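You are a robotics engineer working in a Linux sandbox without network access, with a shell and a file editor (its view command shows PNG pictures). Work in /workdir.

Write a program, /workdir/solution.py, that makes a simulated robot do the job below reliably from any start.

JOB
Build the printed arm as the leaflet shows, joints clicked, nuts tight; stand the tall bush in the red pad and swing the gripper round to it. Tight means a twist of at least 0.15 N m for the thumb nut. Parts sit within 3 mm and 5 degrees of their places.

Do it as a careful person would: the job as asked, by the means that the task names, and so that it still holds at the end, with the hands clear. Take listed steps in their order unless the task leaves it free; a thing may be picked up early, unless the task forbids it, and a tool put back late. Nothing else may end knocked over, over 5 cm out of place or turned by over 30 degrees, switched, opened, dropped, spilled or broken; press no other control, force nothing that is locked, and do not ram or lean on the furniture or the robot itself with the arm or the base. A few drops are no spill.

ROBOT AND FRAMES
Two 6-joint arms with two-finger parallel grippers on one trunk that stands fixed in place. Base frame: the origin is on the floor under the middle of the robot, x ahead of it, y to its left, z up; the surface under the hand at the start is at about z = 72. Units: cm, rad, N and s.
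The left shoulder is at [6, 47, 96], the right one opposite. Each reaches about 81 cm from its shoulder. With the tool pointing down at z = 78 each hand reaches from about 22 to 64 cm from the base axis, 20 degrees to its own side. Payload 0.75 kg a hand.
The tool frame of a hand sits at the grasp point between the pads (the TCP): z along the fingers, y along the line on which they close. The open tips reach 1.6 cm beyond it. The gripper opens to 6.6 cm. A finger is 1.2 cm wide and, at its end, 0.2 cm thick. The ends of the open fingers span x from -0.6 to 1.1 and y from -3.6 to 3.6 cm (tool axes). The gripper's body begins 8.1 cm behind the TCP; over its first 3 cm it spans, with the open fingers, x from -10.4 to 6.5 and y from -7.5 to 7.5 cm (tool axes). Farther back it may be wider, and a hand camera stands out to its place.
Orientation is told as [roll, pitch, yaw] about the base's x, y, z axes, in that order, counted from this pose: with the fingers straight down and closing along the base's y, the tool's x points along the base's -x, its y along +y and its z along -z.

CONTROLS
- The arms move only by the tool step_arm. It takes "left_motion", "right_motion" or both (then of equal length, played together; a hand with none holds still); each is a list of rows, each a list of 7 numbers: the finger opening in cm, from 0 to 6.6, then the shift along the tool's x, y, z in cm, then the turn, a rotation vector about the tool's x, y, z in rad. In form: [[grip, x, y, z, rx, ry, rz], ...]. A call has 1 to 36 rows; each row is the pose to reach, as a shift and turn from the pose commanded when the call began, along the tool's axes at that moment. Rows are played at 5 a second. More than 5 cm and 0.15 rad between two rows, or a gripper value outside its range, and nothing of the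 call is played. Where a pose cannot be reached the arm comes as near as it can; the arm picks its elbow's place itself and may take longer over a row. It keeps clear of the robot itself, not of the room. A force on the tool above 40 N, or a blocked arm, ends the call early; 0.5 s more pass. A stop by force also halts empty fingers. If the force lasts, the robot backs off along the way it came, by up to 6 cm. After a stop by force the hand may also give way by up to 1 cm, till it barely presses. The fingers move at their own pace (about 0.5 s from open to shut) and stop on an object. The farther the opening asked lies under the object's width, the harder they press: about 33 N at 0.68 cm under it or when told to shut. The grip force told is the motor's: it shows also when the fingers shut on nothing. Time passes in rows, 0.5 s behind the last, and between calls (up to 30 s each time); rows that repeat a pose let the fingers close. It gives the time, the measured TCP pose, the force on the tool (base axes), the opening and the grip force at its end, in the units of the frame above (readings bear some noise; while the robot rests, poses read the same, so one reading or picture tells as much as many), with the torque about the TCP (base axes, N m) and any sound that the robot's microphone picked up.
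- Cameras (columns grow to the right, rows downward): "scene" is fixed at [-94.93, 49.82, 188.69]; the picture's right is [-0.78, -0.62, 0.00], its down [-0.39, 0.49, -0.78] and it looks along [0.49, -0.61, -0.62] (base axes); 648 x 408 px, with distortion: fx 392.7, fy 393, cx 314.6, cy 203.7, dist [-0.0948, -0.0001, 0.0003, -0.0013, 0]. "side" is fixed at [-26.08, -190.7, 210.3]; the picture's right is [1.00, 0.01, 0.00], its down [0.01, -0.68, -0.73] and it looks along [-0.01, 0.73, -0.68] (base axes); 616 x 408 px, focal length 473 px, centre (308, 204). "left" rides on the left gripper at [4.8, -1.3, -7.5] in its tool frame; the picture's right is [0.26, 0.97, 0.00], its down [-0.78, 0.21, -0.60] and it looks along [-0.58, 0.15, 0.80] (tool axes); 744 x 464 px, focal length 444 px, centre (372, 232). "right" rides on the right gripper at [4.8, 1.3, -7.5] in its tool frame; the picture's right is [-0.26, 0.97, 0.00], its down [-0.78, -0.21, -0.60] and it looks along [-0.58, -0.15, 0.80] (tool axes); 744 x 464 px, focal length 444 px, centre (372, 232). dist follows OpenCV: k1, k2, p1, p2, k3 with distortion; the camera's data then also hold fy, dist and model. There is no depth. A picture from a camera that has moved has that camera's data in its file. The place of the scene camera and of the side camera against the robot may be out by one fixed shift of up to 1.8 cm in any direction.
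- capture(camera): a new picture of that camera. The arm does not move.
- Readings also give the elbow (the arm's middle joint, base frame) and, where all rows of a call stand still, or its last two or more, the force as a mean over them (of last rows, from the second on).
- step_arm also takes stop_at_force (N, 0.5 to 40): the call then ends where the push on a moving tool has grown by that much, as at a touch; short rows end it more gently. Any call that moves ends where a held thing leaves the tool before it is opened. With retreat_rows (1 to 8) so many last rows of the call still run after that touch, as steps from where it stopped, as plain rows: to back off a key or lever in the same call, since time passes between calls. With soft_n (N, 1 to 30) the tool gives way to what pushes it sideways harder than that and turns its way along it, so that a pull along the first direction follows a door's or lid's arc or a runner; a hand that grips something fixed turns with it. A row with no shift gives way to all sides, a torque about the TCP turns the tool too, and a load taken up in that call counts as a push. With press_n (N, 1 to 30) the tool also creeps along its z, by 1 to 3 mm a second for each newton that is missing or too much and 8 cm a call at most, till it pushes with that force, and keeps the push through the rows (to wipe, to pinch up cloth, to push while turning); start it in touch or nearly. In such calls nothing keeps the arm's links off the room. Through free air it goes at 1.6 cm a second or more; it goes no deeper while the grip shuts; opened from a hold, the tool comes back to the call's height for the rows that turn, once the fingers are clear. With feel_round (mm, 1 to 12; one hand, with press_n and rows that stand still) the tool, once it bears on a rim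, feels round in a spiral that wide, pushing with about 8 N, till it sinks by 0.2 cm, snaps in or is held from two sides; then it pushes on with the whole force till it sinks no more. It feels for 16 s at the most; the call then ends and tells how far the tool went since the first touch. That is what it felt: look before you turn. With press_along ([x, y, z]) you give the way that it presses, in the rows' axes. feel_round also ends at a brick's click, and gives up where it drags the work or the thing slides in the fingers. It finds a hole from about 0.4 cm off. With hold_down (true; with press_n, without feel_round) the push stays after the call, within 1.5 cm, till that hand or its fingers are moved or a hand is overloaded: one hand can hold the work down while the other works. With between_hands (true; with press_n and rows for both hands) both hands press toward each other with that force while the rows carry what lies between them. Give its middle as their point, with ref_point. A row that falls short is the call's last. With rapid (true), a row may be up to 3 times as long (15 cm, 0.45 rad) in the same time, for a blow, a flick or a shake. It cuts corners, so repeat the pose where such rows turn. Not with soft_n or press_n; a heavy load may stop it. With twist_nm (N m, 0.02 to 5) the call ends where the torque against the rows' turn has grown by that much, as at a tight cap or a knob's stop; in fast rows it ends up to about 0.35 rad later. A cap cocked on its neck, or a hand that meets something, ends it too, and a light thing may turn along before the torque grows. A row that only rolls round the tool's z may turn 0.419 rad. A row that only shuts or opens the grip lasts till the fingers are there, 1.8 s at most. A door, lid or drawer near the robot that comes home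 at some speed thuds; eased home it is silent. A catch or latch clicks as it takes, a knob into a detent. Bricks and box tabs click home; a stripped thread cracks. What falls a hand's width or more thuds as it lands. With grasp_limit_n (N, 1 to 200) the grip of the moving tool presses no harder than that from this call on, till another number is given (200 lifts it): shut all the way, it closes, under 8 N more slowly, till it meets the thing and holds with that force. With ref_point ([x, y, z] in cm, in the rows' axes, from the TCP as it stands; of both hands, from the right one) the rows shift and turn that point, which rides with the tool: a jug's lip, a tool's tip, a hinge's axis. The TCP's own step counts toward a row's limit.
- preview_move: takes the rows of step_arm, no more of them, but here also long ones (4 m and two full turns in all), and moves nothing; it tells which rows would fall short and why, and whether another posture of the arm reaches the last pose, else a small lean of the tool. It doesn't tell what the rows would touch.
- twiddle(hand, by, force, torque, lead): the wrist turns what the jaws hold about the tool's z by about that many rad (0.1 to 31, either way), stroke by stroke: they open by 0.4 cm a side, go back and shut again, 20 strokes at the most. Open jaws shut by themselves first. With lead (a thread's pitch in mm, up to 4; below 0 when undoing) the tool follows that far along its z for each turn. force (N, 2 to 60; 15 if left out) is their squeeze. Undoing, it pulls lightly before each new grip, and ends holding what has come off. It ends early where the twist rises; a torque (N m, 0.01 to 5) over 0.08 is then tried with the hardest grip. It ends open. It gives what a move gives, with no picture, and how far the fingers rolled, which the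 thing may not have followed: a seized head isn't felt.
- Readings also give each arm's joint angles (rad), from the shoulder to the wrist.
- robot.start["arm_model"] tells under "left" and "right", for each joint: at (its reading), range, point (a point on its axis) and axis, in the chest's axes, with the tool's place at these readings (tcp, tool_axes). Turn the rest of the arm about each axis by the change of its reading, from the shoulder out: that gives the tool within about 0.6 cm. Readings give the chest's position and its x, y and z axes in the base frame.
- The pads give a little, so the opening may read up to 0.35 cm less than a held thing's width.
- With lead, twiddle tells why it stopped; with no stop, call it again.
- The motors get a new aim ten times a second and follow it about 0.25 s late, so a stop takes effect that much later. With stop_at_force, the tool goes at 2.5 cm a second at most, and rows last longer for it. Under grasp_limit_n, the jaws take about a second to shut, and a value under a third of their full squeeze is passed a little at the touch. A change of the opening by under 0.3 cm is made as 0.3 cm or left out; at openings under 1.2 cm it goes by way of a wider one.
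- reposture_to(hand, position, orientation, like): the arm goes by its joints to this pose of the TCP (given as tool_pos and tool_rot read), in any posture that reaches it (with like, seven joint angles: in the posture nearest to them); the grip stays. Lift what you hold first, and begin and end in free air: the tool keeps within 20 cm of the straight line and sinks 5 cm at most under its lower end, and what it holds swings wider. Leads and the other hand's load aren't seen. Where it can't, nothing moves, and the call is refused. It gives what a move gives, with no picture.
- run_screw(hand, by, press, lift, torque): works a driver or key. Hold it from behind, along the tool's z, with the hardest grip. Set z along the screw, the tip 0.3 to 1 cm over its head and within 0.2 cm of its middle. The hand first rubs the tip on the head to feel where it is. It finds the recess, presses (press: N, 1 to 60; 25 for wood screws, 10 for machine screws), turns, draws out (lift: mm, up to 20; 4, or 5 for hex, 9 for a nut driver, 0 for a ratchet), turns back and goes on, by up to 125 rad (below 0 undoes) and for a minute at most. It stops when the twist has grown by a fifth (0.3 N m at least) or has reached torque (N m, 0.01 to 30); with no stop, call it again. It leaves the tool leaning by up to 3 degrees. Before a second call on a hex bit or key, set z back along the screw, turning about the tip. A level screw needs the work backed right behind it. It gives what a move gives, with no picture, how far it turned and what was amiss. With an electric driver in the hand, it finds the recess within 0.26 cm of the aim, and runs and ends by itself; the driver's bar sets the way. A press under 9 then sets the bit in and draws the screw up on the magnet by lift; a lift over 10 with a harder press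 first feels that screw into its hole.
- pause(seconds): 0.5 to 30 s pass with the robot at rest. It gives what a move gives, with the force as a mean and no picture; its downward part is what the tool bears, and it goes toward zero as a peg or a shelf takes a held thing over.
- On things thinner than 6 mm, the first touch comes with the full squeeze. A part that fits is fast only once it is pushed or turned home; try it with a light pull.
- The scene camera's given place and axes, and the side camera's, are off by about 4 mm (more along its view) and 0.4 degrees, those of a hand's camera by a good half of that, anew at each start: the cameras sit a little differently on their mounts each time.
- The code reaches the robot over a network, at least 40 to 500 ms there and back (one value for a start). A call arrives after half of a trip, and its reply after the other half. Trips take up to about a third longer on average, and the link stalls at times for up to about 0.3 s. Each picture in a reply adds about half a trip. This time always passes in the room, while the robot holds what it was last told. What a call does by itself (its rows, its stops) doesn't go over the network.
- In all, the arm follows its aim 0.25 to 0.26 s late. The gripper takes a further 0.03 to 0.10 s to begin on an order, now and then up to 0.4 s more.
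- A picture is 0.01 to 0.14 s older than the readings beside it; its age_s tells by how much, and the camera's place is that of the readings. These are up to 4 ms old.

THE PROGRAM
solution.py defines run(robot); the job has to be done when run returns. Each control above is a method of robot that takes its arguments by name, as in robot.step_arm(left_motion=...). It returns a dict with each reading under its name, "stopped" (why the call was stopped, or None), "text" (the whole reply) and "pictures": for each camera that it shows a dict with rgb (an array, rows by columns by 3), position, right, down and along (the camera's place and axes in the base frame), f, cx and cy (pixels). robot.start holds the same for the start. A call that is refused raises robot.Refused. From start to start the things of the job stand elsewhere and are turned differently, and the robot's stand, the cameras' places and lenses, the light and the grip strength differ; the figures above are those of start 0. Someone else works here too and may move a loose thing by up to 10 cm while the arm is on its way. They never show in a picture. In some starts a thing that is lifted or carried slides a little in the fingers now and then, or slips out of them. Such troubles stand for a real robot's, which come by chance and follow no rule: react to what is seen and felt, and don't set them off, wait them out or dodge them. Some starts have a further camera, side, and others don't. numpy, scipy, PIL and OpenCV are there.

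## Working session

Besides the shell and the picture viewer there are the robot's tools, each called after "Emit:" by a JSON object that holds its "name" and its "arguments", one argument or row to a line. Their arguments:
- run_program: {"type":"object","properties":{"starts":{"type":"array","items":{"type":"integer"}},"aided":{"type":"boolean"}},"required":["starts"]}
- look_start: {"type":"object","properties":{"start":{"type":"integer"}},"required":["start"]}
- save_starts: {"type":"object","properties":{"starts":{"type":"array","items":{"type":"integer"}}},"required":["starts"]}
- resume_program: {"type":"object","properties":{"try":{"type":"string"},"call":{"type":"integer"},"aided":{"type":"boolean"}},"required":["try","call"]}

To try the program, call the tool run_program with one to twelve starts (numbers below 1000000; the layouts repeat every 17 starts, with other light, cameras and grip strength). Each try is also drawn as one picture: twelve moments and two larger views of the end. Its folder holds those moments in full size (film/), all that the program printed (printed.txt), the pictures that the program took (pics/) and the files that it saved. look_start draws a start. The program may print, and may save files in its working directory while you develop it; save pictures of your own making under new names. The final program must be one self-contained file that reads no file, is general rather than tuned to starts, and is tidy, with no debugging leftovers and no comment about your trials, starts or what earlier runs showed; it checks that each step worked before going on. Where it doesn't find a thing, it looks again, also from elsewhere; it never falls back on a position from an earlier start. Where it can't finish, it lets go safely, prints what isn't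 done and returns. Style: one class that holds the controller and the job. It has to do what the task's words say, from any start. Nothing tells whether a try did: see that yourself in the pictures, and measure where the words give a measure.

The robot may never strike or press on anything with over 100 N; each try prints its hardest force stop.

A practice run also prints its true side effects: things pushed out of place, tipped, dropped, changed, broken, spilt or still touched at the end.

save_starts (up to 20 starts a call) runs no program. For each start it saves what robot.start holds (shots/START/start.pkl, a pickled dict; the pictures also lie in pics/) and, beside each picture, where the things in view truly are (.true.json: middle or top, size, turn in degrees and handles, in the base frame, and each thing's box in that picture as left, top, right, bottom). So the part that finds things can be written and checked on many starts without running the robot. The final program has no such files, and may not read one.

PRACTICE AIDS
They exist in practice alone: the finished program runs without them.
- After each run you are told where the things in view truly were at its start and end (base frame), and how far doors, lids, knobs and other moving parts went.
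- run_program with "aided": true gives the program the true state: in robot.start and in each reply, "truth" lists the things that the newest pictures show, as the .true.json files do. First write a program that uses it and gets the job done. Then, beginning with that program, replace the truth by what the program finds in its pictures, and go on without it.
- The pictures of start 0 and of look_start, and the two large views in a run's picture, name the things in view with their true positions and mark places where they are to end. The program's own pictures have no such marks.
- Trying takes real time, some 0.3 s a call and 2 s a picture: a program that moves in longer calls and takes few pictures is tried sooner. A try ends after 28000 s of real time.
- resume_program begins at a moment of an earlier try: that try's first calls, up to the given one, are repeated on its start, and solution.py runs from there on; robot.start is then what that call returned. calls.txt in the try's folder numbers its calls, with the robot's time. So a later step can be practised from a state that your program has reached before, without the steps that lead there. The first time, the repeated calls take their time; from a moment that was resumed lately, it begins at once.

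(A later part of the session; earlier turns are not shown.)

```bash
cd /workdir; cat src/p3.py src/p4.py
```

```text
class ArmBuilder:
    """The controller and the job.

    A node is a hand, a camera or a thing. Each but a hand has a pose in its parent's frame, and
    each has six places in the filter's state for the twist by which that pose is corrected.
    """

    def __init__(self, robot):
        self.robot = robot
        self.state, self.doubt = np.zeros(0), np.zeros((0, 0))
        self.nodes, self.arms, self.gone = {}, {}, {'hub'}
        for hand, side in (("left", -1), ("right", 1)):
            shoulder = np.add(robot.start["chest position"], [6, -47 * side, 0])
            read, picture = tool_reading(robot.start, hand), robot.start["pictures"][hand]
            mount = inverse(read) @ frame(picture["right"], picture["down"], picture["along"], picture["position"])
            joints = backward(shoulder, read, joint_reading(robot.start, hand))
            self.arms[hand] = Record(shoulder=shoulder, mount=mount, joints=joints, aim=read, band=DROOP,
                                     grip=OPEN, opening=robot.start[hand + "_grip_width"], errors=self.widen(ARM_ERRORS))
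            self.add(hand, None, HERE, WANDER)
            self.add(hand + " camera", hand, mount, MOUNT)

    # -------------------------------------------------------------- the estimate

    def widen(self, sigmas):
        self.state = np.r_[self.state, np.zeros(len(sigmas))]
        self.doubt = block_diag(self.doubt, np.diag(np.square(sigmas)))
        return slice(len(self.state) - len(sigmas), len(self.state))

    def add(self, name, parent, local, sigmas, kind=None):
        self.nodes[name] = Record(parent=parent, local=local, slot=self.widen(sigmas), kind=kind, score=0.0, lost=False)

    def things(self):
        return [name for name, node in self.nodes.items() if node.kind and not node.lost]

    def root(self, name):
        return name if self.nodes[name].parent in (None, "table") else self.root(self.nodes[name].parent)

    def bend(self, hand, joints):
        """By how much the joints truly stand off their readings."""
        arm = self.arms[hand]
        errors = self.state[arm.errors]
        return errors[:6] + errors[6:] * levers(arm.shoulder, joints)

    def joints(self, hand):
        return self.arms[hand].joints + self.bend(hand, self.arms[hand].joints)

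    def pose(self, name):
        if name == "table":
            return shift(z=TABLE)
        node = self.nodes[name]
        base = self.pose(node.parent) if node.parent else forward(self.arms[name].shoulder, self.joints(name))
        return base @ node.local @ pose_of(self.state[node.slot])

    def rates(self, name):
        """The twist of a node in the base frame for a change of each place of the state."""
        if name == "table":
            return np.zeros((6, len(self.state)))
        node = self.nodes[name]
        rates = self.rates(node.parent or "table")
        rates[:, node.slot] = adjoint(self.pose(name))
        if not node.parent:
            arm = self.arms[name]
            columns = jacobian(arm.shoulder, self.joints(name))
            rates[:, arm.errors] = np.c_[columns, columns * levers(arm.shoulder, arm.joints)]
        return rates

    def between(self, base, name):
        return inverse(self.pose(base)) @ self.pose(name)

    def link(self, base, name):
        """Like rates, for a node's pose against another's, in its own axes."""
        return adjoint(inverse(self.pose(name))) @ (self.rates(name) - self.rates(base))

    def doubt_between(self, base, name):
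        link = self.link(base, name)
        return link @ self.doubt @ link.T

    def learn(self, base, name, pose, info, pull=0.0):
        """Takes in that a node lies at about this pose in another's frame."""
        before = self.state.copy()
        for _ in range(3):
            link, miss = self.link(base, name), twist_of(inverse(pose) @ self.between(base, name))
            gain = self.doubt @ link.T @ inverse(np.eye(6) + info @ link @ self.doubt @ link.T)
            self.state = before + gain @ (pull - info @ (miss + link @ (before - self.state)))
            if norm(miss[:3]) < 0.3 and norm(miss[3:]) < 0.02:
                break
        self.doubt -= gain @ info @ link @ self.doubt
        self.doubt = (self.doubt + self.doubt.T) / 2

    def loosen(self, name, sigmas, point=(0, 0, 0)):
        """Takes in that a node may have shifted, and turned about a point of it."""
        slot, axes = self.nodes[name].slot, adjoint(shift(*point))
        self.doubt[slot, slot] += axes * np.square(sigmas) @ axes.T

    def attach(self, name, parent):
        """From now on a thing moves with another parent."""
        node, link, local = self.nodes[name], self.link(parent, name), self.between(parent, name)
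        self.doubt[node.slot] = link @ self.doubt
        self.doubt[:, node.slot] = self.doubt @ link.T
        node.parent, node.local, self.state[node.slot] = parent, local, 0

    def put(self, name, parent, local, sigmas):
        """Starts a thing's estimate anew."""
        node = self.nodes[name]
        node.parent, node.local, node.lost = parent, local, False
        self.state[node.slot] = self.doubt[node.slot] = self.doubt[:, node.slot] = 0
        self.loosen(name, sigmas)

    def moved(self, hand, read, like):
        """Takes in a new reading of a tool's pose; what the model of the arm misses changes as it travels."""
        arm, slot = self.arms[hand], self.nodes[hand].slot
        joints = backward(arm.shoulder, read, like)
        kept = np.exp(-norm((joints - arm.joints) * TRAVEL))
        arm.joints = joints
        self.state[slot] *= kept
        self.doubt[slot] *= kept
        self.doubt[:, slot] *= kept
        self.loosen(hand, WANDER * np.sqrt(1 - kept ** 2))

    # -------------------------------------------------------------- looking

    def arm_bodies(self, hand):
        arm, tool = self.arms[hand], self.pose(hand)
        return [(jaws(round(arm.opening, 1)), tool), (palm(hand), tool), (LINK, chain(arm.shoulder, self.joints(hand))[3][0])]

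    def snap(self, hand):
        """A new picture, with a mask of what no arm covers."""
        view, arm = view_of(self.robot.capture(camera=hand)["pictures"][hand]), self.arms[hand]
        self.moved(hand, view.told @ inverse(arm.mount), arm.joints)
        view.hand, view.camera, arm.view = hand, hand + " camera", view
        view.free = ~grown(silhouette(view, jaws(round(arm.opening, 1)), self.between(view.camera, hand)), 6)
        return view

    def shown(self, view, body, pose, others, most=420):
        """The edges of a body that show; its pose and the others' count in the camera's frame."""
        edges = outline_from(body, inverse(pose)[:3, 3], most)
        points = carry(pose, edges[:, :3])
        keep = within(view, project(view, points), 6) & (points[:, 2] > 2)
        for other, place, margin in others:
            if keep.any():
                back = inverse(place)
                keep[keep] = ~hides(other, carry(back, points[keep]), back[:3, 3], margin)
        return edges[keep]

    def blockers(self, camera, hand, without=None):
        """All that may hide something from a hand's camera at a pose, in the camera's frame."""
        bodies = [(self.nodes[name].kind.body, self.pose(name), 0.0) for name in self.things() if name != without]
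        bodies += [(body, pose, 0.15) for body, pose in self.arm_bodies(OTHER[hand])]
        own = jaws(round(self.arms[hand].opening, 1)), self.between(hand + " camera", hand), 0.06
        return [own] + [(body, inverse(camera) @ pose, margin) for body, pose, margin in bodies]

    def track(self, view, name, slack_=0.0, start=HERE):
        """Fits a thing to a picture, from where it is thought to be."""
        body, camera = self.nodes[name].kind.body, self.pose(view.camera)
        others = self.blockers(camera, view.hand, name)
        result = fit(view, inverse(camera) @ self.pose(name) @ start, lambda pose: self.shown(view, body, pose, others),
                     self.doubt_between(view.camera, name) + np.diag(np.square(slack_) * np.ones(6)))
        if result:
            result.whole = len(result.edges) / max(1, len(outline_from(body, inverse(result.pose)[:3, 3], 420)))
        return result

    def study(self, view, first=()):
        """Learns from all things that a picture shows; gives the score of each that should show."""
        ranges = {name: carry(self.between(view.camera, name), self.nodes[name].kind.body.centre) for name in self.things()}
        sizes = {name: self.nodes[name].kind.body.radius / norm(at) for name, at in ranges.items()}
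        ahead = [name for name, at in ranges.items() if norm(at) < 45 and unit(at)[2] + sizes[name] > 0.7 and name != "leaflet"]
        scores = {}
        for name in sorted(ahead, key=lambda name: (name not in first, -sizes[name])):
            result = self.track(view, name)
            if result:
                scores[name] = result.score
                if result.score > 0.75 * self.nodes[name].kind.score and result.surprise < 6 and (len(result.edges) > 45 or result.scatter < 3):
                    self.learn(view.camera, name, result.pose, result.info, result.pull)
                elif self.loose(name) and len(result.edges) > 60 and result.whole > 0.7:
                    self.nodes[name].lost = True
                self.report(view, name, result)
        return scores

    def loose(self, name):
        return self.nodes[name].parent == "table" and name not in ("stand", "leaflet")

    def look(self, hand, first=()):
        return self.study(self.snap(hand), first)

    def report(self, view, name, result):
        pass

    def calibrate(self, view):
        """Learns how the camera sits on its hand from the edges of the jaws."""
        body = jaws(round(self.arms[view.hand].opening, 2))
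        result = fit(view, self.between(view.camera, view.hand), lambda pose: self.shown(view, body, pose, []),
                     self.doubt_between(view.camera, view.hand))
        if result and result.score > GOOD:
            self.learn(view.camera, view.hand, result.pose, result.info, result.pull)
        self.report(view, view.hand, result)

    def search(self, view, wanted):
        """Looks in a picture for things that are wanted, and enters those that it finds."""
        camera = self.pose(view.camera)
        others = self.blockers(camera, view.hand)
        view.unclaimed = np.ones_like(view.free)
        for body, pose, margin in others:
            mask = view.free if margin else view.unclaimed
            mask &= ~grown(silhouette(view, body, pose), 4)
        axes = adjoint(inverse(camera)) @ self.rates(view.camera)
        found = []
        for kind in dict.fromkeys(map(kind_of, wanted)):
            sort = KINDS[kind]
            for rest in sort.rests:
                for pose in guesses(view, camera, sort, rest):
                    back = adjoint(inverse(pose)) @ axes
                    flat = adjoint(inverse(rest)) * np.multiply(ON_TABLE, [1, 1, 1, 1, 1, 0.01 if sort.round else 1])
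                    flat[:, 5] *= min(1, 5 * sort.step / sort.body.radius)
                    doubt = anchored(back @ self.doubt @ back.T + flat @ flat.T, pose, sort.spot, sort.step)
                    result = fit(view, pose, lambda at: self.shown(view, sort.body, at, others), doubt)
                    if result:
                        found.append((kind, rest, result))
        for kind, rest, result in sorted(found, key=lambda entry: -entry[2].score):
            sort = KINDS[kind]
            names = [name for name in wanted if kind_of(name) == kind and name not in self.things()]
            result.sighted, result.inside, result.ring = stands_out(view, sort, result.pose)
            result.place = camera @ result.pose
            result.taken = bool(names and result.score > sort.score and result.inside > sort.filled and result.ring > sort.bare and result.sighted > sort.sighted
                                and self.vacant(sort.body, camera @ result.pose))
            self.report(view, kind + "?", result)
            if result.taken:
                self.enter(view, names[0], rest, result)
                camera = self.pose(view.camera)
                view.unclaimed &= ~grown(silhouette(view, sort.body, result.pose), 4)

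    def vacant(self, body, pose):
        middle = carry(pose, body.pieces[0].mean(0))
        return all(distance(self.nodes[name].kind.body, carry(inverse(self.pose(name)), middle)) > 0.3 for name in self.things())

    def enter(self, view, name, rest, result):
        """Takes a thing that was found on the table into the estimate."""
        sort = KINDS[kind_of(name)]
        pose = self.between("table", view.camera) @ result.pose @ inverse(rest)
        local = shift(*pose[:2, 3]) @ turn(bearing(pose[:3, 0]) * Z) @ rest
        if name not in self.nodes:
            self.add(name, "table", local, np.zeros(6), sort)
        self.put(name, "table", local, np.zeros(6))
        flat = adjoint(inverse(rest)) * np.multiply(ON_TABLE, [4, 4, 1, 1, 1, 0.01 if sort.round else 1])
        self.doubt[self.nodes[name].slot, self.nodes[name].slot] = flat @ flat.T
        if name != "leaflet":
            self.learn(view.camera, name, result.pose, result.info, result.pull)
        if name == "stand":
            self.add("hub", "stand", HUB_START, [0.02, 0.02, 0.02, 0.002, 0.002, 0.03], KINDS["hub"])

    # -------------------------------------------------------------- moving

    def take(self, reply):
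        for hand, arm in self.arms.items():
            self.moved(hand, tool_reading(reply, hand), joint_reading(reply, hand))
            arm.opening = max(0.0, reply[hand + "_grip_width"])
        return reply

    def lead(self, hand):
        """How far the command of each joint lies ahead of its reading."""
        arm = self.arms[hand]
        return backward(arm.shoulder, arm.aim, arm.joints) - arm.joints

    def play(self, hand, poses, grip=None, **options):
        """Commands the tool through poses, and keeps track of where each joint's friction band lies."""
        arm = self.arms[hand]
        grips = np.broadcast_to(arm.grip if grip is None else grip, len(poses))
        rows = [[float(g), *map(float, twist_of(inverse(arm.aim) @ pose))] for g, pose in zip(grips, poses)]
        before = arm.joints
        reply = self.take(self.robot.step_arm(**{hand + "_motion": rows}, **options))
        arm.grip, arm.aim = grips[-1], tool_reading(reply, hand) if reply["stopped"] else poses[-1]
        if not reply["stopped"]:
            lead, went = self.lead(hand), arm.joints - before
            still = np.clip(arm.band, lead - FRICTION, lead + FRICTION)
            arm.band = np.clip(np.where(np.abs(went) > 0.002, lead - np.sign(went) * FRICTION, still), -0.025, 0.025)
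        return reply

    def follow(self, hand, corners, pace=1.0, grip=None, **options):
        """Commands the joints along straight lines through corners, starting and ending gently."""
        arm = self.arms[hand]
        path = densify([backward(arm.shoulder, arm.aim, arm.joints), *corners], 0.02)
        poses = chain(arm.shoulder, path)[-1]
        steps = np.array([twist_of(step) for step in inverse(poses[:-1]) @ poses[1:]])
        cost = np.max([norm(steps[:, :3], axis=1) / 4, norm(steps[:, 3:], axis=1) / 0.125,
                       np.abs(np.diff(path, axis=0)).max(1) / 0.2], 0)
        cost = np.r_[0, np.cumsum(cost + 1e-9)] / pace
        count = int(cost[-1] + min(2, 3 * cost[-1])) + 1
        speeds = np.minimum(np.minimum(np.arange(count) + 1, count - np.arange(count)), 3)
        marks = cost[-1] * np.cumsum(speeds) / speeds.sum()
        poses = chain(arm.shoulder, np.array([np.interp(marks, cost, angles) for angles in path.T]).T)[-1]
        for part in np.array_split(poses, 1 + (count - 1) // 26):
            reply = self.play(hand, part, grip, **options)
            if reply["stopped"]:
                break
        return reply

    def reading_for(self, hand, joints):
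        return joints - self.bend(hand, joints - self.bend(hand, joints))

    def obstacles(self, skip=()):
        """The things that no hand holds."""
        names = [name for name in self.things() if name not in skip and self.root(name) not in self.arms]
        return [(PLATFORM, HERE)] + [(self.nodes[name].kind.body, self.pose(name)) for name in names]

    def load(self, hand):
        """What a hand holds, with its pose in the tool's frame."""
        return [(self.nodes[name].kind.body, self.between(hand, name)) for name in self.things() if self.root(name) == hand]

    def room(self, hand, joints, obstacles, opening=None, load=(), enough=2.5):
        """For a stack of true joint angles, the arm's least distance from the table and from obstacles."""
        frames = chain(self.arms[hand].shoulder, joints)
        opening = self.arms[hand].opening if opening is None else opening
        parts = [(jaws(round(opening, 1)), frames[-1], 0.0), (palm(hand), frames[-1], 0.6), (LINK, frames[3], 1.0)]
        room = np.full(len(frames[0]), enough)
        for body, poses, spare in parts + [(body, frames[-1] @ held, 0.0) for body, held in load]:
            room = np.minimum(room, carry(poses, body.corners)[..., 2].min(1) - TABLE - spare)
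            middles = carry(poses, [body.centre])[:, 0]
            for other, place in obstacles:
                if norm(middles - carry(place, other.centre), axis=1).min() < body.radius + other.radius + enough:
                    room = np.minimum(room, gaps(body, inverse(place) @ poses, other, enough + spare) - spare)
        return room

    def other_arm(self, hand):
        other = OTHER[hand]
        return self.arm_bodies(other) + [(body, self.pose(other) @ held) for body, held in self.load(other)]

    def route(self, hand, goal, opening):
        """Corners of a free way to true joint angles, or None."""
        shoulder, start = self.arms[hand].shoulder, self.joints(hand)
        obstacles, load = self.obstacles() + self.other_arm(hand), self.load(hand)
        ends = [forward(shoulder, joints) for joints in (start, goal)]
        least = self.room(hand, np.array([start, goal]), obstacles, opening, load)

        @lru_cache(maxsize=None)
        def free(first, last):
            path = densify([first, last], 0.04)
            places = chain(shoulder, path)[-1][:, :3, 3]
            needed = [room - 0.2 + 0.2 * norm(places - end[:3, 3], axis=1) for room, end in zip(least, ends)]
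            return np.all(self.room(hand, path, obstacles, opening, load) >= np.minimum(np.min(needed, 0), 2.2))

        def exits(pose, joints):
            away = [shift(z=rise) @ pose @ shift(z=-back) for rise, back in ((0, 7), (7, 0), (8, 8), (16, 5), (24, 12), (12, 18))]
            return [joints] + [q for q in (backward(shoulder, pose, joints) for pose in away) if slack(q) > 0]

        high = [[], [backward(shoulder, parked(hand))], [(start + goal) / 2 + [0, -0.45, 0.1, 0, 0, 0]]]
        ways = [[start, a, *via, b, goal] for a in exits(ends[0], start) for b in exits(ends[1], goal) for via in high]
        for way in sorted(ways, key=lambda way: norm(np.diff(way, axis=0) * TRAVEL, axis=1).sum()):
            if all(free(tuple(a), tuple(b)) for a, b in zip(way, way[1:])):
                return way[1:]

    def make_way(self, hand, poses):
        """Parks the other arm if it is near any of these poses."""
        joints = np.array([backward(self.arms[hand].shoulder, pose) for pose in poses])
        others = self.other_arm(hand)
        if np.any(self.room(hand, joints, others, OPEN, enough=4) < self.room(hand, joints, [], OPEN, enough=4)):
            self.travel(OTHER[hand], parked(OTHER[hand]), insist=False)

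    def travel(self, hand, pose, grip=None, insist=True):
        """Goes to a pose by a free way; arrives within a centimetre or so."""
        arm = self.arms[hand]
        goal, opening = backward(arm.shoulder, pose), arm.opening if grip is None else max(grip, arm.opening)
        way = self.route(hand, goal, opening)
        if way is None and insist:
            self.travel(OTHER[hand], parked(OTHER[hand]), insist=False)
            way = self.route(hand, goal, opening)
        if way is None:
            raise RuntimeError(f"no free way for the {hand} arm")
        last = [corner for corner in [self.joints(hand), *way] if norm(corner - goal) > 1e-6][-1:] or [goal]
        corners = [self.reading_for(hand, corner) + DROOP for corner in way]
        corners[-1] = corners[-1] + FRICTION * np.clip((goal - last[0]) / 0.02, -1, 1)
        if self.follow(hand, corners, grip=grip)["stopped"]:
            raise RuntimeError(f"the {hand} arm was stopped on its way")

    def facing(self, hand, point, distance_, axes, row=120):
        """The tool's pose, with these axes, from which a point shows in a row of the picture."""
        ray = carry(self.nodes[hand + " camera"].local, distance_ * unit(np.array([0, (row - 232) / 444, 1])))
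        return shift(*(point - carry(axes, ray))) @ axes

    def glide(self, hand, pose, pace=0.5, grip=None, **options):
        """Goes straight to a nearby pose, with the command of each joint ahead by its friction."""
        arm, now = self.arms[hand], self.pose(hand)
        joints, miss = self.joints(hand), twist_of(inverse(now) @ pose)
        count = 1 + int(norm(miss[:3]) / 1.5 + norm(miss[3:]) / 0.15)
        steps = np.diff([backward(arm.shoulder, blend(now, pose, n / count), joints) for n in range(count + 1)], axis=0)
        lead = self.lead(hand)
        if count == 1:
            # A stiff joint isn't reversed for a trifle; the wrist makes up for it.
            moving = (steps[0] * (lead - arm.band) > 0) | (np.abs(steps[0]) > TRIFLE)
            rates = np.diag([1, 1, 1, 3, 3, 3]) @ adjoint(inverse(now)) @ jacobian(arm.shoulder, joints)
            steps[0] = moving * np.linalg.lstsq(rates * moving, rates @ steps[0], rcond=1e-3)[0]
        corners, at = [], arm.joints
        for step in steps:
            lead = np.where(np.abs(step) > 0.0006, arm.band + np.sign(step) * FRICTION, lead)
            corners += [at + lead, at + step + lead]
            at = at + step
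        return self.follow(hand, corners, pace, grip, **options)

    def settle(self, hand, pose, within_=0.08, tries=4):
        """Glides till the fingertips are at a pose."""
        for _ in range(tries):
            miss = twist_of(inverse(self.pose(hand) @ shift(*PINCH)) @ pose @ shift(*PINCH))
            if norm(miss[:3]) < within_ and norm(miss[3:]) < 0.015:
                return
            if self.glide(hand, pose)["stopped"]:
                raise RuntimeError(f"the {hand} hand met something")

    def grip(self, hand, opening):
        return self.play(hand, [self.arms[hand].aim] * 2, opening)
```

```bash
cd /workdir; cat src/p5.py; cat dev/off.py; cat dev/t24.py; cat dev/e10.py
```

```text
    # -------------------------------------------------------------- finding things

    def missing(self):
        return [name for name in NAMES if name not in self.things() and name not in self.gone]

    def scan(self, view):
        """Tracks what a picture shows, and searches it for what is missing."""
        self.study(view, ["stand"])
        if "stand" not in self.nodes:
            self.search(view, ["stand"])
        if "stand" in self.nodes and self.missing():
            self.search(view, self.missing())

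    def survey(self, wanted, thorough=False):
        """Looks over the table till the wanted things are found, each round from other sides."""
        for lap, swing in enumerate((0, 0.5, -0.4)):
            for hand, side in (("right", -1), ("left", 1)):
                for x, y, azimuth, tilt in SURVEY:
                    if not set(wanted) & set(self.missing()) and (lap or not thorough):
                        return
                    pose = self.facing(hand, np.array([x, side * y, TABLE]), 36, pointing(-side * (azimuth + swing), tilt))
                    if self.ease(hand, [pose])[0] < np.inf:
                        self.travel(hand, pose, OPEN)
                        self.scan(self.snap(hand))
                self.travel(hand, parked(hand))
        if set(wanted) & set(self.missing()):
            raise RuntimeError("not found: " + ", ".join(sorted(set(wanted) & set(self.missing()))))

    # -------------------------------------------------------------- planning

    def ease(self, hand, poses, opening=OPEN, obstacles=None, load=(), least=1.5, lift=None):
        """A cost for each pose of the tool; infinite where it is out of reach or without the least room.

        With lift, the hand may come very near things, if it has the room once it is moved by that much.
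        """
        shoulder, obstacles = self.arms[hand].shoulder, self.obstacles() if obstacles is None else obstacles
        poses = np.array(poses)
        reached = norm(carry(poses, [-HAND * Z])[:, 0] - shoulder, axis=1) < UPPER_ARM + FOREARM
        joints, costs = np.zeros((len(poses), 6)), np.full(len(poses), np.inf)
        for n in np.flatnonzero(reached):
            joints[n] = backward(shoulder, poses[n])
            spare = slack(joints[n] - self.state[self.arms[hand].errors][:6])
            if spare > 0.02:
                costs[n] = 0.25 / (spare + 0.1)
        good = np.flatnonzero(costs < np.inf)
        if len(good):
            room = self.room(hand, joints[good], obstacles, opening, load)
            if lift is not None:
                lifted = np.array([backward(shoulder, shift(*lift) @ poses[n], joints[n]) for n in good])
                room = np.where(room > 0.03, self.room(hand, lifted, obstacles, opening, load), 0)
            costs[good] += np.where(room > least, 0.6 / np.maximum(room, 0.01), np.inf)
        return costs

    def pick_costs(self, hand, name, pose):
        """The cost of each way to grip a thing that lies at a pose."""
        grasps, body = grasps_of(kind_of(name)), self.nodes[name].kind.body
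        obstacles, costs = self.obstacles([name]), np.zeros(len(grasps))
        for opening in {grasp.opening for grasp in grasps}:
            which = [n for n, grasp in enumerate(grasps) if grasp.opening == opening]
            tools = np.array([pose @ grasps[n].pose for n in which])
            costs[which] = self.ease(hand, tools, opening, obstacles, least=0.35, lift=1.5 * Z)
            good = [n for n in which if costs[n] < np.inf]
            if good:
                backed = np.array([pose @ grasps[n].pose @ shift(z=-APPROACH) for n in good])
                costs[good] += 0.3 * self.ease(hand, backed, opening, obstacles + [(body, pose)], least=0.3)
        return costs + [0.5 * grasp.cost + 0.1 * grasp.roll for grasp in grasps]

    def seat_costs(self, hand, name, seat, free):
        """For each way to hold a thing, the least cost of seating it, and the seat's turn for that."""
        grasps, turns = grasps_of(kind_of(name)), twins(kind_of(name))
        obstacles, up = self.obstacles([name]), seat[:3, 2]
        costs = np.zeros((len(grasps), len(turns)))
        for width in {grasp.width for grasp in grasps}:
            which = [n for n, grasp in enumerate(grasps) if grasp.width == width]
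            tools = np.array([seat @ twin @ grasps[n].pose for n in which for twin in turns])
            _, first, again = np.unique(tools.round(3) + 0.0, axis=0, return_index=True, return_inverse=True)
            tools, opening = tools[first], min(OPEN, width + 0.8)
            cost = self.ease(hand, tools, opening, obstacles, least=0.25, lift=1.0 * up)
            good = cost < np.inf
            if good.any():
                cost[good] += 0.3 * self.ease(hand, shift(*(free + HOVER) * up) @ tools[good], opening, obstacles, least=0.3)
            costs[which] = cost[again.ravel()].reshape(len(which), -1)
        costs += np.array([grasp.cost + 0.3 * grasp.roll for grasp in grasps])[:, None]
        return costs.min(1), [turns[n] for n in costs.argmin(1)]

    def outlook(self, hand, name, others):
        """A pose from which a hand's camera best tells how a thing stands to others."""
        poses = {thing: self.pose(thing) for thing in (name, *others)}
        point = poses[name][:3, 3]
        radial = bearing(point - self.arms[hand].shoulder)
        tools = np.array([self.facing(hand, point, reach, pointing(radial + swing, tilt, roll), 190)
                          for swing in np.linspace(-1.5, 1.5, 11) for reach in (16, 22)
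                          for tilt, roll in ((0.15, 0), (0.5, 0), (0.85, 0), (1.0, PI), (1.45, PI))])
        costs = self.ease(hand, tools, least=2.2)
        good = np.flatnonzero(costs < np.inf)
        joints = np.array([backward(self.arms[hand].shoulder, tools[n]) for n in good]).reshape(-1, 6)
        good = good[self.room(hand, joints, self.other_arm(hand), OPEN, enough=4.5) > 4] if len(good) else good
        prior = inverse(self.doubt_between(others[0], name) + 1e-8 * np.eye(6))
        view, best = self.arms[hand].view, (np.inf, None)
        for n in good:
            camera, infos = tools[n] @ self.nodes[hand + " camera"].local, []
            for thing, pose in poses.items():
                seen = inverse(camera) @ pose
                edges = self.shown(view, self.nodes[thing].kind.body, seen, self.blockers(camera, hand, thing), 120)
                axes = adjoint(inverse(pose) @ poses[name])
                info = information(seen, edges, edge_terms(view, seen, edges)[2], 0.5)[0] if len(edges) > 12 else 0 * prior
                infos.append(axes.T @ info @ axes + np.eye(6))
            doubt = inverse(0.3 * prior + inverse(inverse(infos[0]) + inverse(sum(infos[1:]))))
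            cost = np.sqrt(np.diag(doubt) @ [1, 1, 0.3, 2, 2, 4]) + 0.004 * costs[n]
            best = min(best, (cost, n), key=lambda entry: entry[0])
        return None if best[1] is None else tools[best[1]]

    # -------------------------------------------------------------- taking things up

    def confirm(self, hand, name):
        """Whether a thing is seen where it was; a thing that looks much alike both ways round is tried both ways."""
        view, node = self.snap(hand), self.nodes[name]
        if kind_of(name) in ("foot", "column", "bracket"):
            results = [self.track(view, name, [0.1, 0.1, 0, 0, 0, 0.03], start) for start in (HERE, turn(PI * Z))]
            if all(results) and results[1].score > results[0].score + 0.01:
                self.put(name, "table", self.between("table", name) @ turn(PI * Z), ON_TABLE / [5, 5, 1, 1, 1, 5])
        score = self.study(view, [name]).get(name, 0)
        if score < 0.8 * node.kind.score:
            node.lost = True
            self.search(view, self.missing())
            return False
        return True

    def pick(self, hand, name, grasp):
        """Grips a thing and lifts it; False if it isn't there or isn't held."""
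        arm = self.arms[hand]
        tool = self.pose(name) @ grasp.pose
        self.make_way(hand, [tool, tool @ shift(z=-APPROACH)])
        self.travel(hand, tool @ shift(z=-APPROACH), OPEN)
        if not self.confirm(hand, name) or norm(self.pose(name) @ grasp.pose - tool) > 1.5:
            return False
        self.glide(hand, self.pose(name) @ grasp.pose @ shift(z=-1.6), grip=grasp.opening)
        if self.look(hand, [name]).get(name, 1) < 0.2 or self.nodes[name].lost:
            self.nodes[name].lost = True
            return False
        self.glide(hand, self.pose(name) @ grasp.pose @ shift(z=-0.35))
        self.settle(hand, self.pose(name) @ grasp.pose)
        self.grip(hand, 0)
        if abs(arm.opening - grasp.width + 0.15) > 0.4:
            self.grip(hand, grasp.opening)
            self.glide(hand, self.pose(hand) @ shift(z=-APPROACH))
            self.loosen(name, ON_TABLE / [4, 4, 1, 1, 1, 2])
            return False
        arm.width = arm.opening
        self.attach(name, hand)
        pinch = grasp.pose @ shift(*PINCH)
        self.shake(name, pinch, [0.08, 0.3, 0.08, 0.05, 0.04, 0.05])
        rows = adjoint(inverse(pinch))[[1, 3, 5]] / [[0.04], [0.02], [0.02]]
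        self.learn(hand, name, inverse(grasp.pose), rows.T @ rows)
        self.glide(hand, shift(z=3) @ self.pose(hand))
        return self.still_held(hand, name)

    def shake(self, name, pinch, sigmas):
        """Takes in that a held thing may have shifted; pinch is the frame of the grip in the thing's."""
        slot, axes = self.nodes[name].slot, adjoint(pinch)
        self.doubt[slot, slot] += axes * np.square(sigmas) @ axes.T

    def still_held(self, hand, name):
        """Looks where a held thing sits in the jaws now."""
        arm, node = self.arms[hand], self.nodes[name]
        if arm.opening < arm.width - 0.45 or arm.opening < 0.15:
            node.lost, node.parent = True, "table"
            return False
        view, pinch = self.snap(hand), self.between(name, hand) @ shift(*PINCH)
        self.shake(name, pinch, [0.03, 0.01, 0.03, 0.004, 0.015, 0.004])
        result = self.track(view, name)
        if result and result.score < max(0.85 * node.score, 0.75 * node.kind.score):
            self.shake(name, pinch, [0.25, 0.02, 0.25, 0.02, 0.12, 0.02])
        node.score = self.study(view, [name]).get(name, 0)
        return True
# offline replay helpers
import sys,json,pickle,glob,time,cv2,numpy as np
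sys.path.insert(0,'/workdir')
exec(compile(''.join(open('/workdir/src/p%d.py'%i).read() for i in range(1,10) if glob.glob('/workdir/src/p%d.py'%i)),'sol','exec'))
np.set_printoptions(linewidth=200,suppress=True,precision=2)
def loadpic(p):
    c=json.load(open(p[:-4]+'.json')); c['rgb']=cv2.imread(p)[:,:,::-1].copy(); return c
class Fake:
    def __init__(s,start): s.start=start; s.next=None
    def capture(s,camera): return {'pictures':{camera:s.next}}
def overlay(view,results,S=1):
    im=cv2.resize(np.clip(view.smooth,0,255).astype(np.uint8)[:,:,::-1].copy(),None,fx=S,fy=S,interpolation=cv2.INTER_CUBIC)
    for name,r in results:
        if r is None: continue
        px,n,_=edge_terms(view,r.pose,r.edges); o,w=match(view,px,n,1.0)
        for p,ww in zip(px,w): cv2.circle(im,tuple(np.round(((p+.5)*S-.5)*16).astype(int)),12,(255,0,255) if ww>.25 else (0,255,255),-1,cv2.LINE_AA,4)
        cv2.putText(im,'%s %.2f'%(name,r.score),tuple((np.clip(px.mean(0),[0,12],[650,460])*S).astype(int)),0,0.45,(0,0,255),1,cv2.LINE_AA)
    return im
# planner feasibility on true layouts
from t22 import *
def world(k):
    st=pickle.load(open('/workdir/shots/%d/start.pkl'%k,'rb')); b=ArmBuilder(Fake(st)); T=truth(k); seen=[]
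    hub=HUBS[k]
    def put(n,x,y,yaw,origin=False):
        s=KINDS[kind_of(n)]; P=turn(np.radians(yaw)*Z)@s.rests[0]; c=carry(P,s.body.centre)*(not origin)
        b.add(n,'table',shift(x-c[0],y-c[1])@P,np.zeros(6),s)
    put('stand',*hub,-90,True); b.add('hub','stand',HUB_START,np.zeros(6),KINDS['hub']); put('leaflet',*LEAF.get(k,(hub[0]+14,-25,-92)),True)
    for n in NAMES:
        for t in T:
            if t['name']==TN.get(kind_of(n)) and not any(norm(np.subtract(t['centre'],c))<.5 for c in seen) and n not in b.nodes:
                seen.append(t['centre']); put(n,*t['centre'][:2],t['yaw'])
    return b
HUBS={k:(52.5,0.5) for k in range(17)}; HUBS.update({7:(57.5,.5),9:(57.5,.5),11:(57.5,.5),14:(52.5,-4.5),16:(52.5,-4.5)})
LEAF={7:(78,-19,-90),8:(66.8,-17,-101),9:(76.6,-17,-86),10:(67.3,-18.5,-86),11:(72.6,-22,-100),12:(67.3,-25,-94),13:(63.8,-22.5,-91),14:(64.9,-22.5,-93),15:(68.2,-28.6,-80),16:(67.2,-27,-100)}
if __name__=='__main__':
  for kd in HANDLES: print(kd,len(grasps_of(kd)),end='; ')
  for k in map(int,sys.argv[1:]):
    b=world(k); used=[]; out=[]; t=time.time()
    for kd,par,seat,free in STEPS:
        ns=[n for n in b.things() if kind_of(n)==kd and n not in used]
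        if not ns: continue
        n=ns[0]; used.append(n); S=b.pose(par)@seat; G=grasps_of(kd); s=kd+':'
        for h in('left','right'):
            pc=b.pick_costs(h,n,b.pose(n)); sc,_=b.seat_costs(h,n,S,free); i=np.argmin(pc+sc)
            s+=' %s %.1f/%.1f/%.1f'%(h[0],pc.min(),sc.min(),(pc+sc)[i])+('(w%.1f t%d r%d)'%(G[i].width,np.degrees(G[i].tilt),G[i].roll) if (pc+sc)[i]<np.inf else '')
        out.append(s); b.put(n,par,seat,np.zeros(6))
    print('\n',k,'%.0fs'%(time.time()-t),' | '.join(out).replace('inf','-'))

def run(robot):
    import pickle,time
    b=ArmBuilder(robot); log=[]
    for hand,side in (("right",-1),("left",1)):
        r=robot.reposture_to(hand=hand,position=robot.start[hand+"_tool_pos"],orientation=robot.start[hand+"_tool_rot"],like=robot.start[hand+"_joint angles"])
        b.take(r); open('texts.txt','a').write(r['text']+'\n')
        for x,y,az,tilt in ((44,3,0.3,0.1),(33,8,0,-0.1),(33,26,0,-0.1),(48,28,0,0),(50,16,0,0.05),(60,14,0.6,0.15)):
            pose=b.facing(hand,np.array([x,side*y,TABLE]),36,pointing(-side*az,tilt))
            b.travel(hand,pose)
            r=robot.pause(seconds=0.5); b.take(r)
            v=b.snap(hand); log.append((hand,b.arms[hand].opening,{h:a.joints for h,a in b.arms.items()},b.lead(hand),{k:v for k,v in r.items() if k!='pictures'}))
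        b.travel(hand,parked(hand))
    pickle.dump((robot.start,log),open('log.pkl','wb'))
```

```bash
cd /workdir; ls runs/004_start0/pics runs/005_start0/pics | head -150 | tr '\n' ' '; cat dev/t22.py; cat mont.py crop.py
```

```text
runs/004_start0/pics: 000_left.json 000_left.png 000_right.json 000_right.png 000_scene.json 000_scene.png 000_side.json 000_side.png 004_right.json 004_right.png 006_right.json 006_right.png 009_right.json 009_right.png 011_right.json 011_right.png 014_right.json 014_right.png 016_right.json 016_right.png 019_right.json 019_right.png 021_right.json 021_right.png 024_right.json 024_right.png 026_right.json 026_right.png 029_right.json 029_right.png 031_right.json 031_right.png  runs/005_start0/pics: 000_left.json 000_left.png 000_right.json 000_right.png 000_scene.json 000_scene.png 000_side.json 000_side.png 005_right.json 005_right.png 007_right.json 007_right.png 010_right.json 010_right.png 012_right.json 012_right.png 015_right.json 015_right.png 020_right.json 020_right.png 022_right.json 022_right.png 025_right.json 025_right.png 027_right.json 027_right.png 030_right.json 030_right.png 032_right.json 032_right.png 035_right.json 035_right.png 037_right.json 037_right.png 040_right.json 040_right.png 043_right.json 043_right.png 045_right.json 045_right.png 048_right.json 048_right.png 051_right.json 051_right.png 054_right.json 054_right.png 056_right.json 056_right.png 059_right.json 059_right.png 061_right.json 061_right.png 064_right.json 064_right.png 066_right.json 066_right.png 073_left.json 073_left.png 075_left.json 075_left.png 078_left.json 078_left.png 083_left.json 083_left.png 085_left.json 085_left.png 088_left.json 088_left.png 090_left.json 090_left.png 093_left.json 093_left.png 095_left.json 095_left.png 097_left.json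 097_left.png 100_left.json 100_left.png 102_left.json 102_left.png 107_left.json 107_left.png 110_left.json 110_left.png 112_left.json 112_left.png 114_left.json 114_left.png 117_left.json 117_left.png 119_left.json 119_left.png from off import *
from mont import mont
TN={'foot':'arm foot','motor':'gear motor','clamp':'motor clamp','bush':'tall bush','column':'arm column','bracket':'shoulder bracket','upper arm':'upper arm','forearm':'forearm','cap':'elbow cap','body':'gripper body','finger':'gripper finger','brass nut':'thumb nut','black nut':'thumb nut'}
def truth(k):
    T=[]
    for f in glob.glob('/workdir/shots/%d/pics/*.true.json'%(k%17)): T+=json.load(open(f))['things']
    import re
    return T+EXTRA.get(k%17,[])
EXTRA={10:[dict(name='thumb nut',centre=c,yaw=0) for c in ()]}
def err(T,kind,pose):
    c=carry(pose,KINDS[kind].body.centre); L=[t for t in T if t['name']==TN.get(kind)]
    if not L: return -1,0,np.zeros(3)
    t=min(L,key=lambda t:norm(c-t['centre']))
    return norm(c-t['centre']),0 if KINDS[kind].round else (np.degrees(wrap(bearing(pose[:3,0])-np.radians(t['yaw']))) if kind!='clamp' else np.degrees(wrap(2*(bearing(pose[:3,0])-np.radians(t['yaw'])))/2)),c-t['centre']
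ALL=[k+(' %d'%(i+1) if v.count>1 else '') for k,v in KINDS.items() for i in range(v.count) if k not in('hub',)]
class D(ArmBuilder):
    def report(s,view,name,r):
        if r is None: return
        if name.endswith('?'):
            e=err(s.T,name[:-1],r.place); s.cands.append((name[:-1],r.score,r.inside,r.ring,len(r.edges),e[0],e[1],r.taken,s.k,s.fn))
            if r.taken: s.res.append((name,r))
        else: s.res.append((name,r)); s.tr.append((name,r.score,len(r.edges),r.scatter,r.surprise,s.k,s.fn))
def one(k,show=False,run='010'):
    d='/workdir/runs/%s_start%d/'%(run,k)
    st,log=pickle.load(open(d+'log.pkl','rb'))
    R=Fake(st); b=D(R); b.T=truth(k); b.cands=[]; b.tr=[]; b.k=k; ims=[]
    files=[f for f in sorted(glob.glob(d+'pics/*.png')) if '000_' not in f]; t=time.time()
    for f,l in zip(files,log):
        hand=l[0]; R.next=loadpic(f); b.res=[]; b.fn=f.split('/')[-1][:3]
        for h,q in l[2].items(): b.moved(h,forward(b.arms[h].shoulder,q),q)
        v=b.snap(hand)
        if f in(files[0],files[6]): b.calibrate(v)
        b.study(v,['stand'])
        if 'stand' not in b.things(): b.search(v,['stand'])
        w=[n for n in ALL if n not in b.things()]
        if w and 'stand' in b.things(): b.search(v,w)
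        if show: ims.append(overlay(v,b.res))
    E={n:err(b.T,kind_of(n),b.pose(n)) for n in b.things() if kind_of(n) in TN}
    med=np.median([e[2] for e in E.values() if e[0]>=0],0) if E else 0
    print(k,'%.0fs'%(time.time()-t),'missing',[n for n in ALL if n not in b.things()],'shift',med,'bad',[(n,round(float(e[0]),1),round(e[1])) for n,e in E.items() if e[0]>=0 and (norm(e[2]-med)>0.45 or abs(e[1])>4)],
       [(carry(b.pose(n),[0,0,0]),round(float(np.degrees(bearing(b.pose(n)[:3,0]))),1)) for n in('hub','leaflet') if n in b.things()])
    if show: mont(ims,3,'/workdir/v/a.png',0.85)
    return b
if __name__=='__main__':
    ks=[int(a) for a in sys.argv[1:]]; C=[];TR=[]
    for k in ks: b=one(k,len(ks)==1); C+=b.cands; TR+=b.tr
    pickle.dump((C,TR),open('/tmp/c.pkl','wb'))
import sys,cv2,numpy as np
def mont(ims,cols,out=None,scale=1.0):
    ims=[cv2.imread(i) if isinstance(i,str) else i for i in ims]
    if scale!=1: ims=[cv2.resize(i,None,fx=scale,fy=scale,interpolation=cv2.INTER_CUBIC if scale>1 else cv2.INTER_AREA) for i in ims]
    h=max(i.shape[0] for i in ims);w=max(i.shape[1] for i in ims)
    rows=(len(ims)+cols-1)//cols
    M=np.zeros((rows*h,cols*w,3),np.uint8)
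    for k,i in enumerate(ims):
        if i.ndim==2:i=cv2.cvtColor(i,cv2.COLOR_GRAY2BGR)
        M[k//cols*h:k//cols*h+i.shape[0],k%cols*w:k%cols*w+i.shape[1]]=i
    if out: cv2.imwrite(out,M)
    return M
if __name__=='__main__':
    mont(sys.argv[4:],int(sys.argv[2]),sys.argv[1],float(sys.argv[3]))
import sys,cv2
from mont import mont
# out cols scale file:x0,y0,x1,y1 ...
ims=[]
for a in sys.argv[4:]:
    f,b=a.split(':');x0,y0,x1,y1=map(int,b.split(','));ims.append(cv2.imread(f)[y0:y1,x0:x1])
mont(ims,int(sys.argv[2]),sys.argv[1],float(sys.argv[3]))
```

View /workdir/start0/pics/000_side.png

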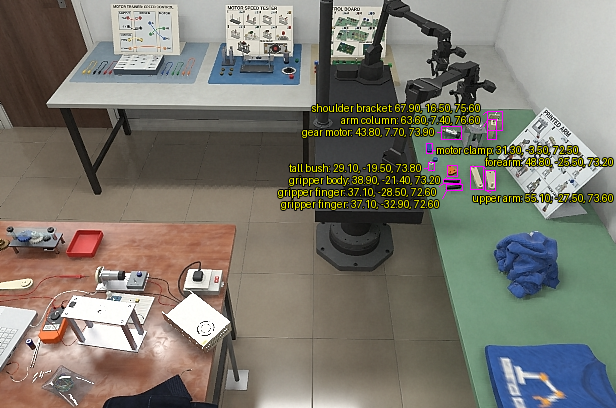

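```bash
cd /workdir; python mont.py v/a.png 4 0.4 runs/004_start0/pics/0{04,06,09,11,14,16,19,21,24,26,29,31}_right.png
```

```text
(no output)
```

View /workdir/v/a.png

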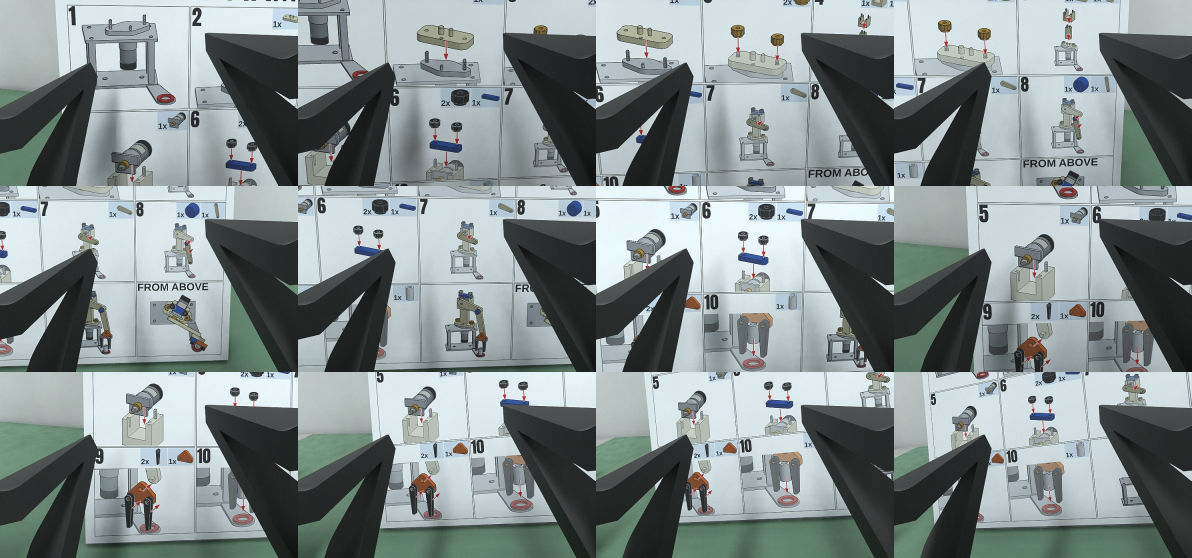

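```bash
cd /workdir; python crop.py v/a.png 3 2.2 runs/004_start0/pics/021_right.png:250,80,470,320 runs/004_start0/pics/019_right.png:280,60,500,300 runs/004_start0/pics/016_right.png:300,230,520,460
```

```text
(no output)
```

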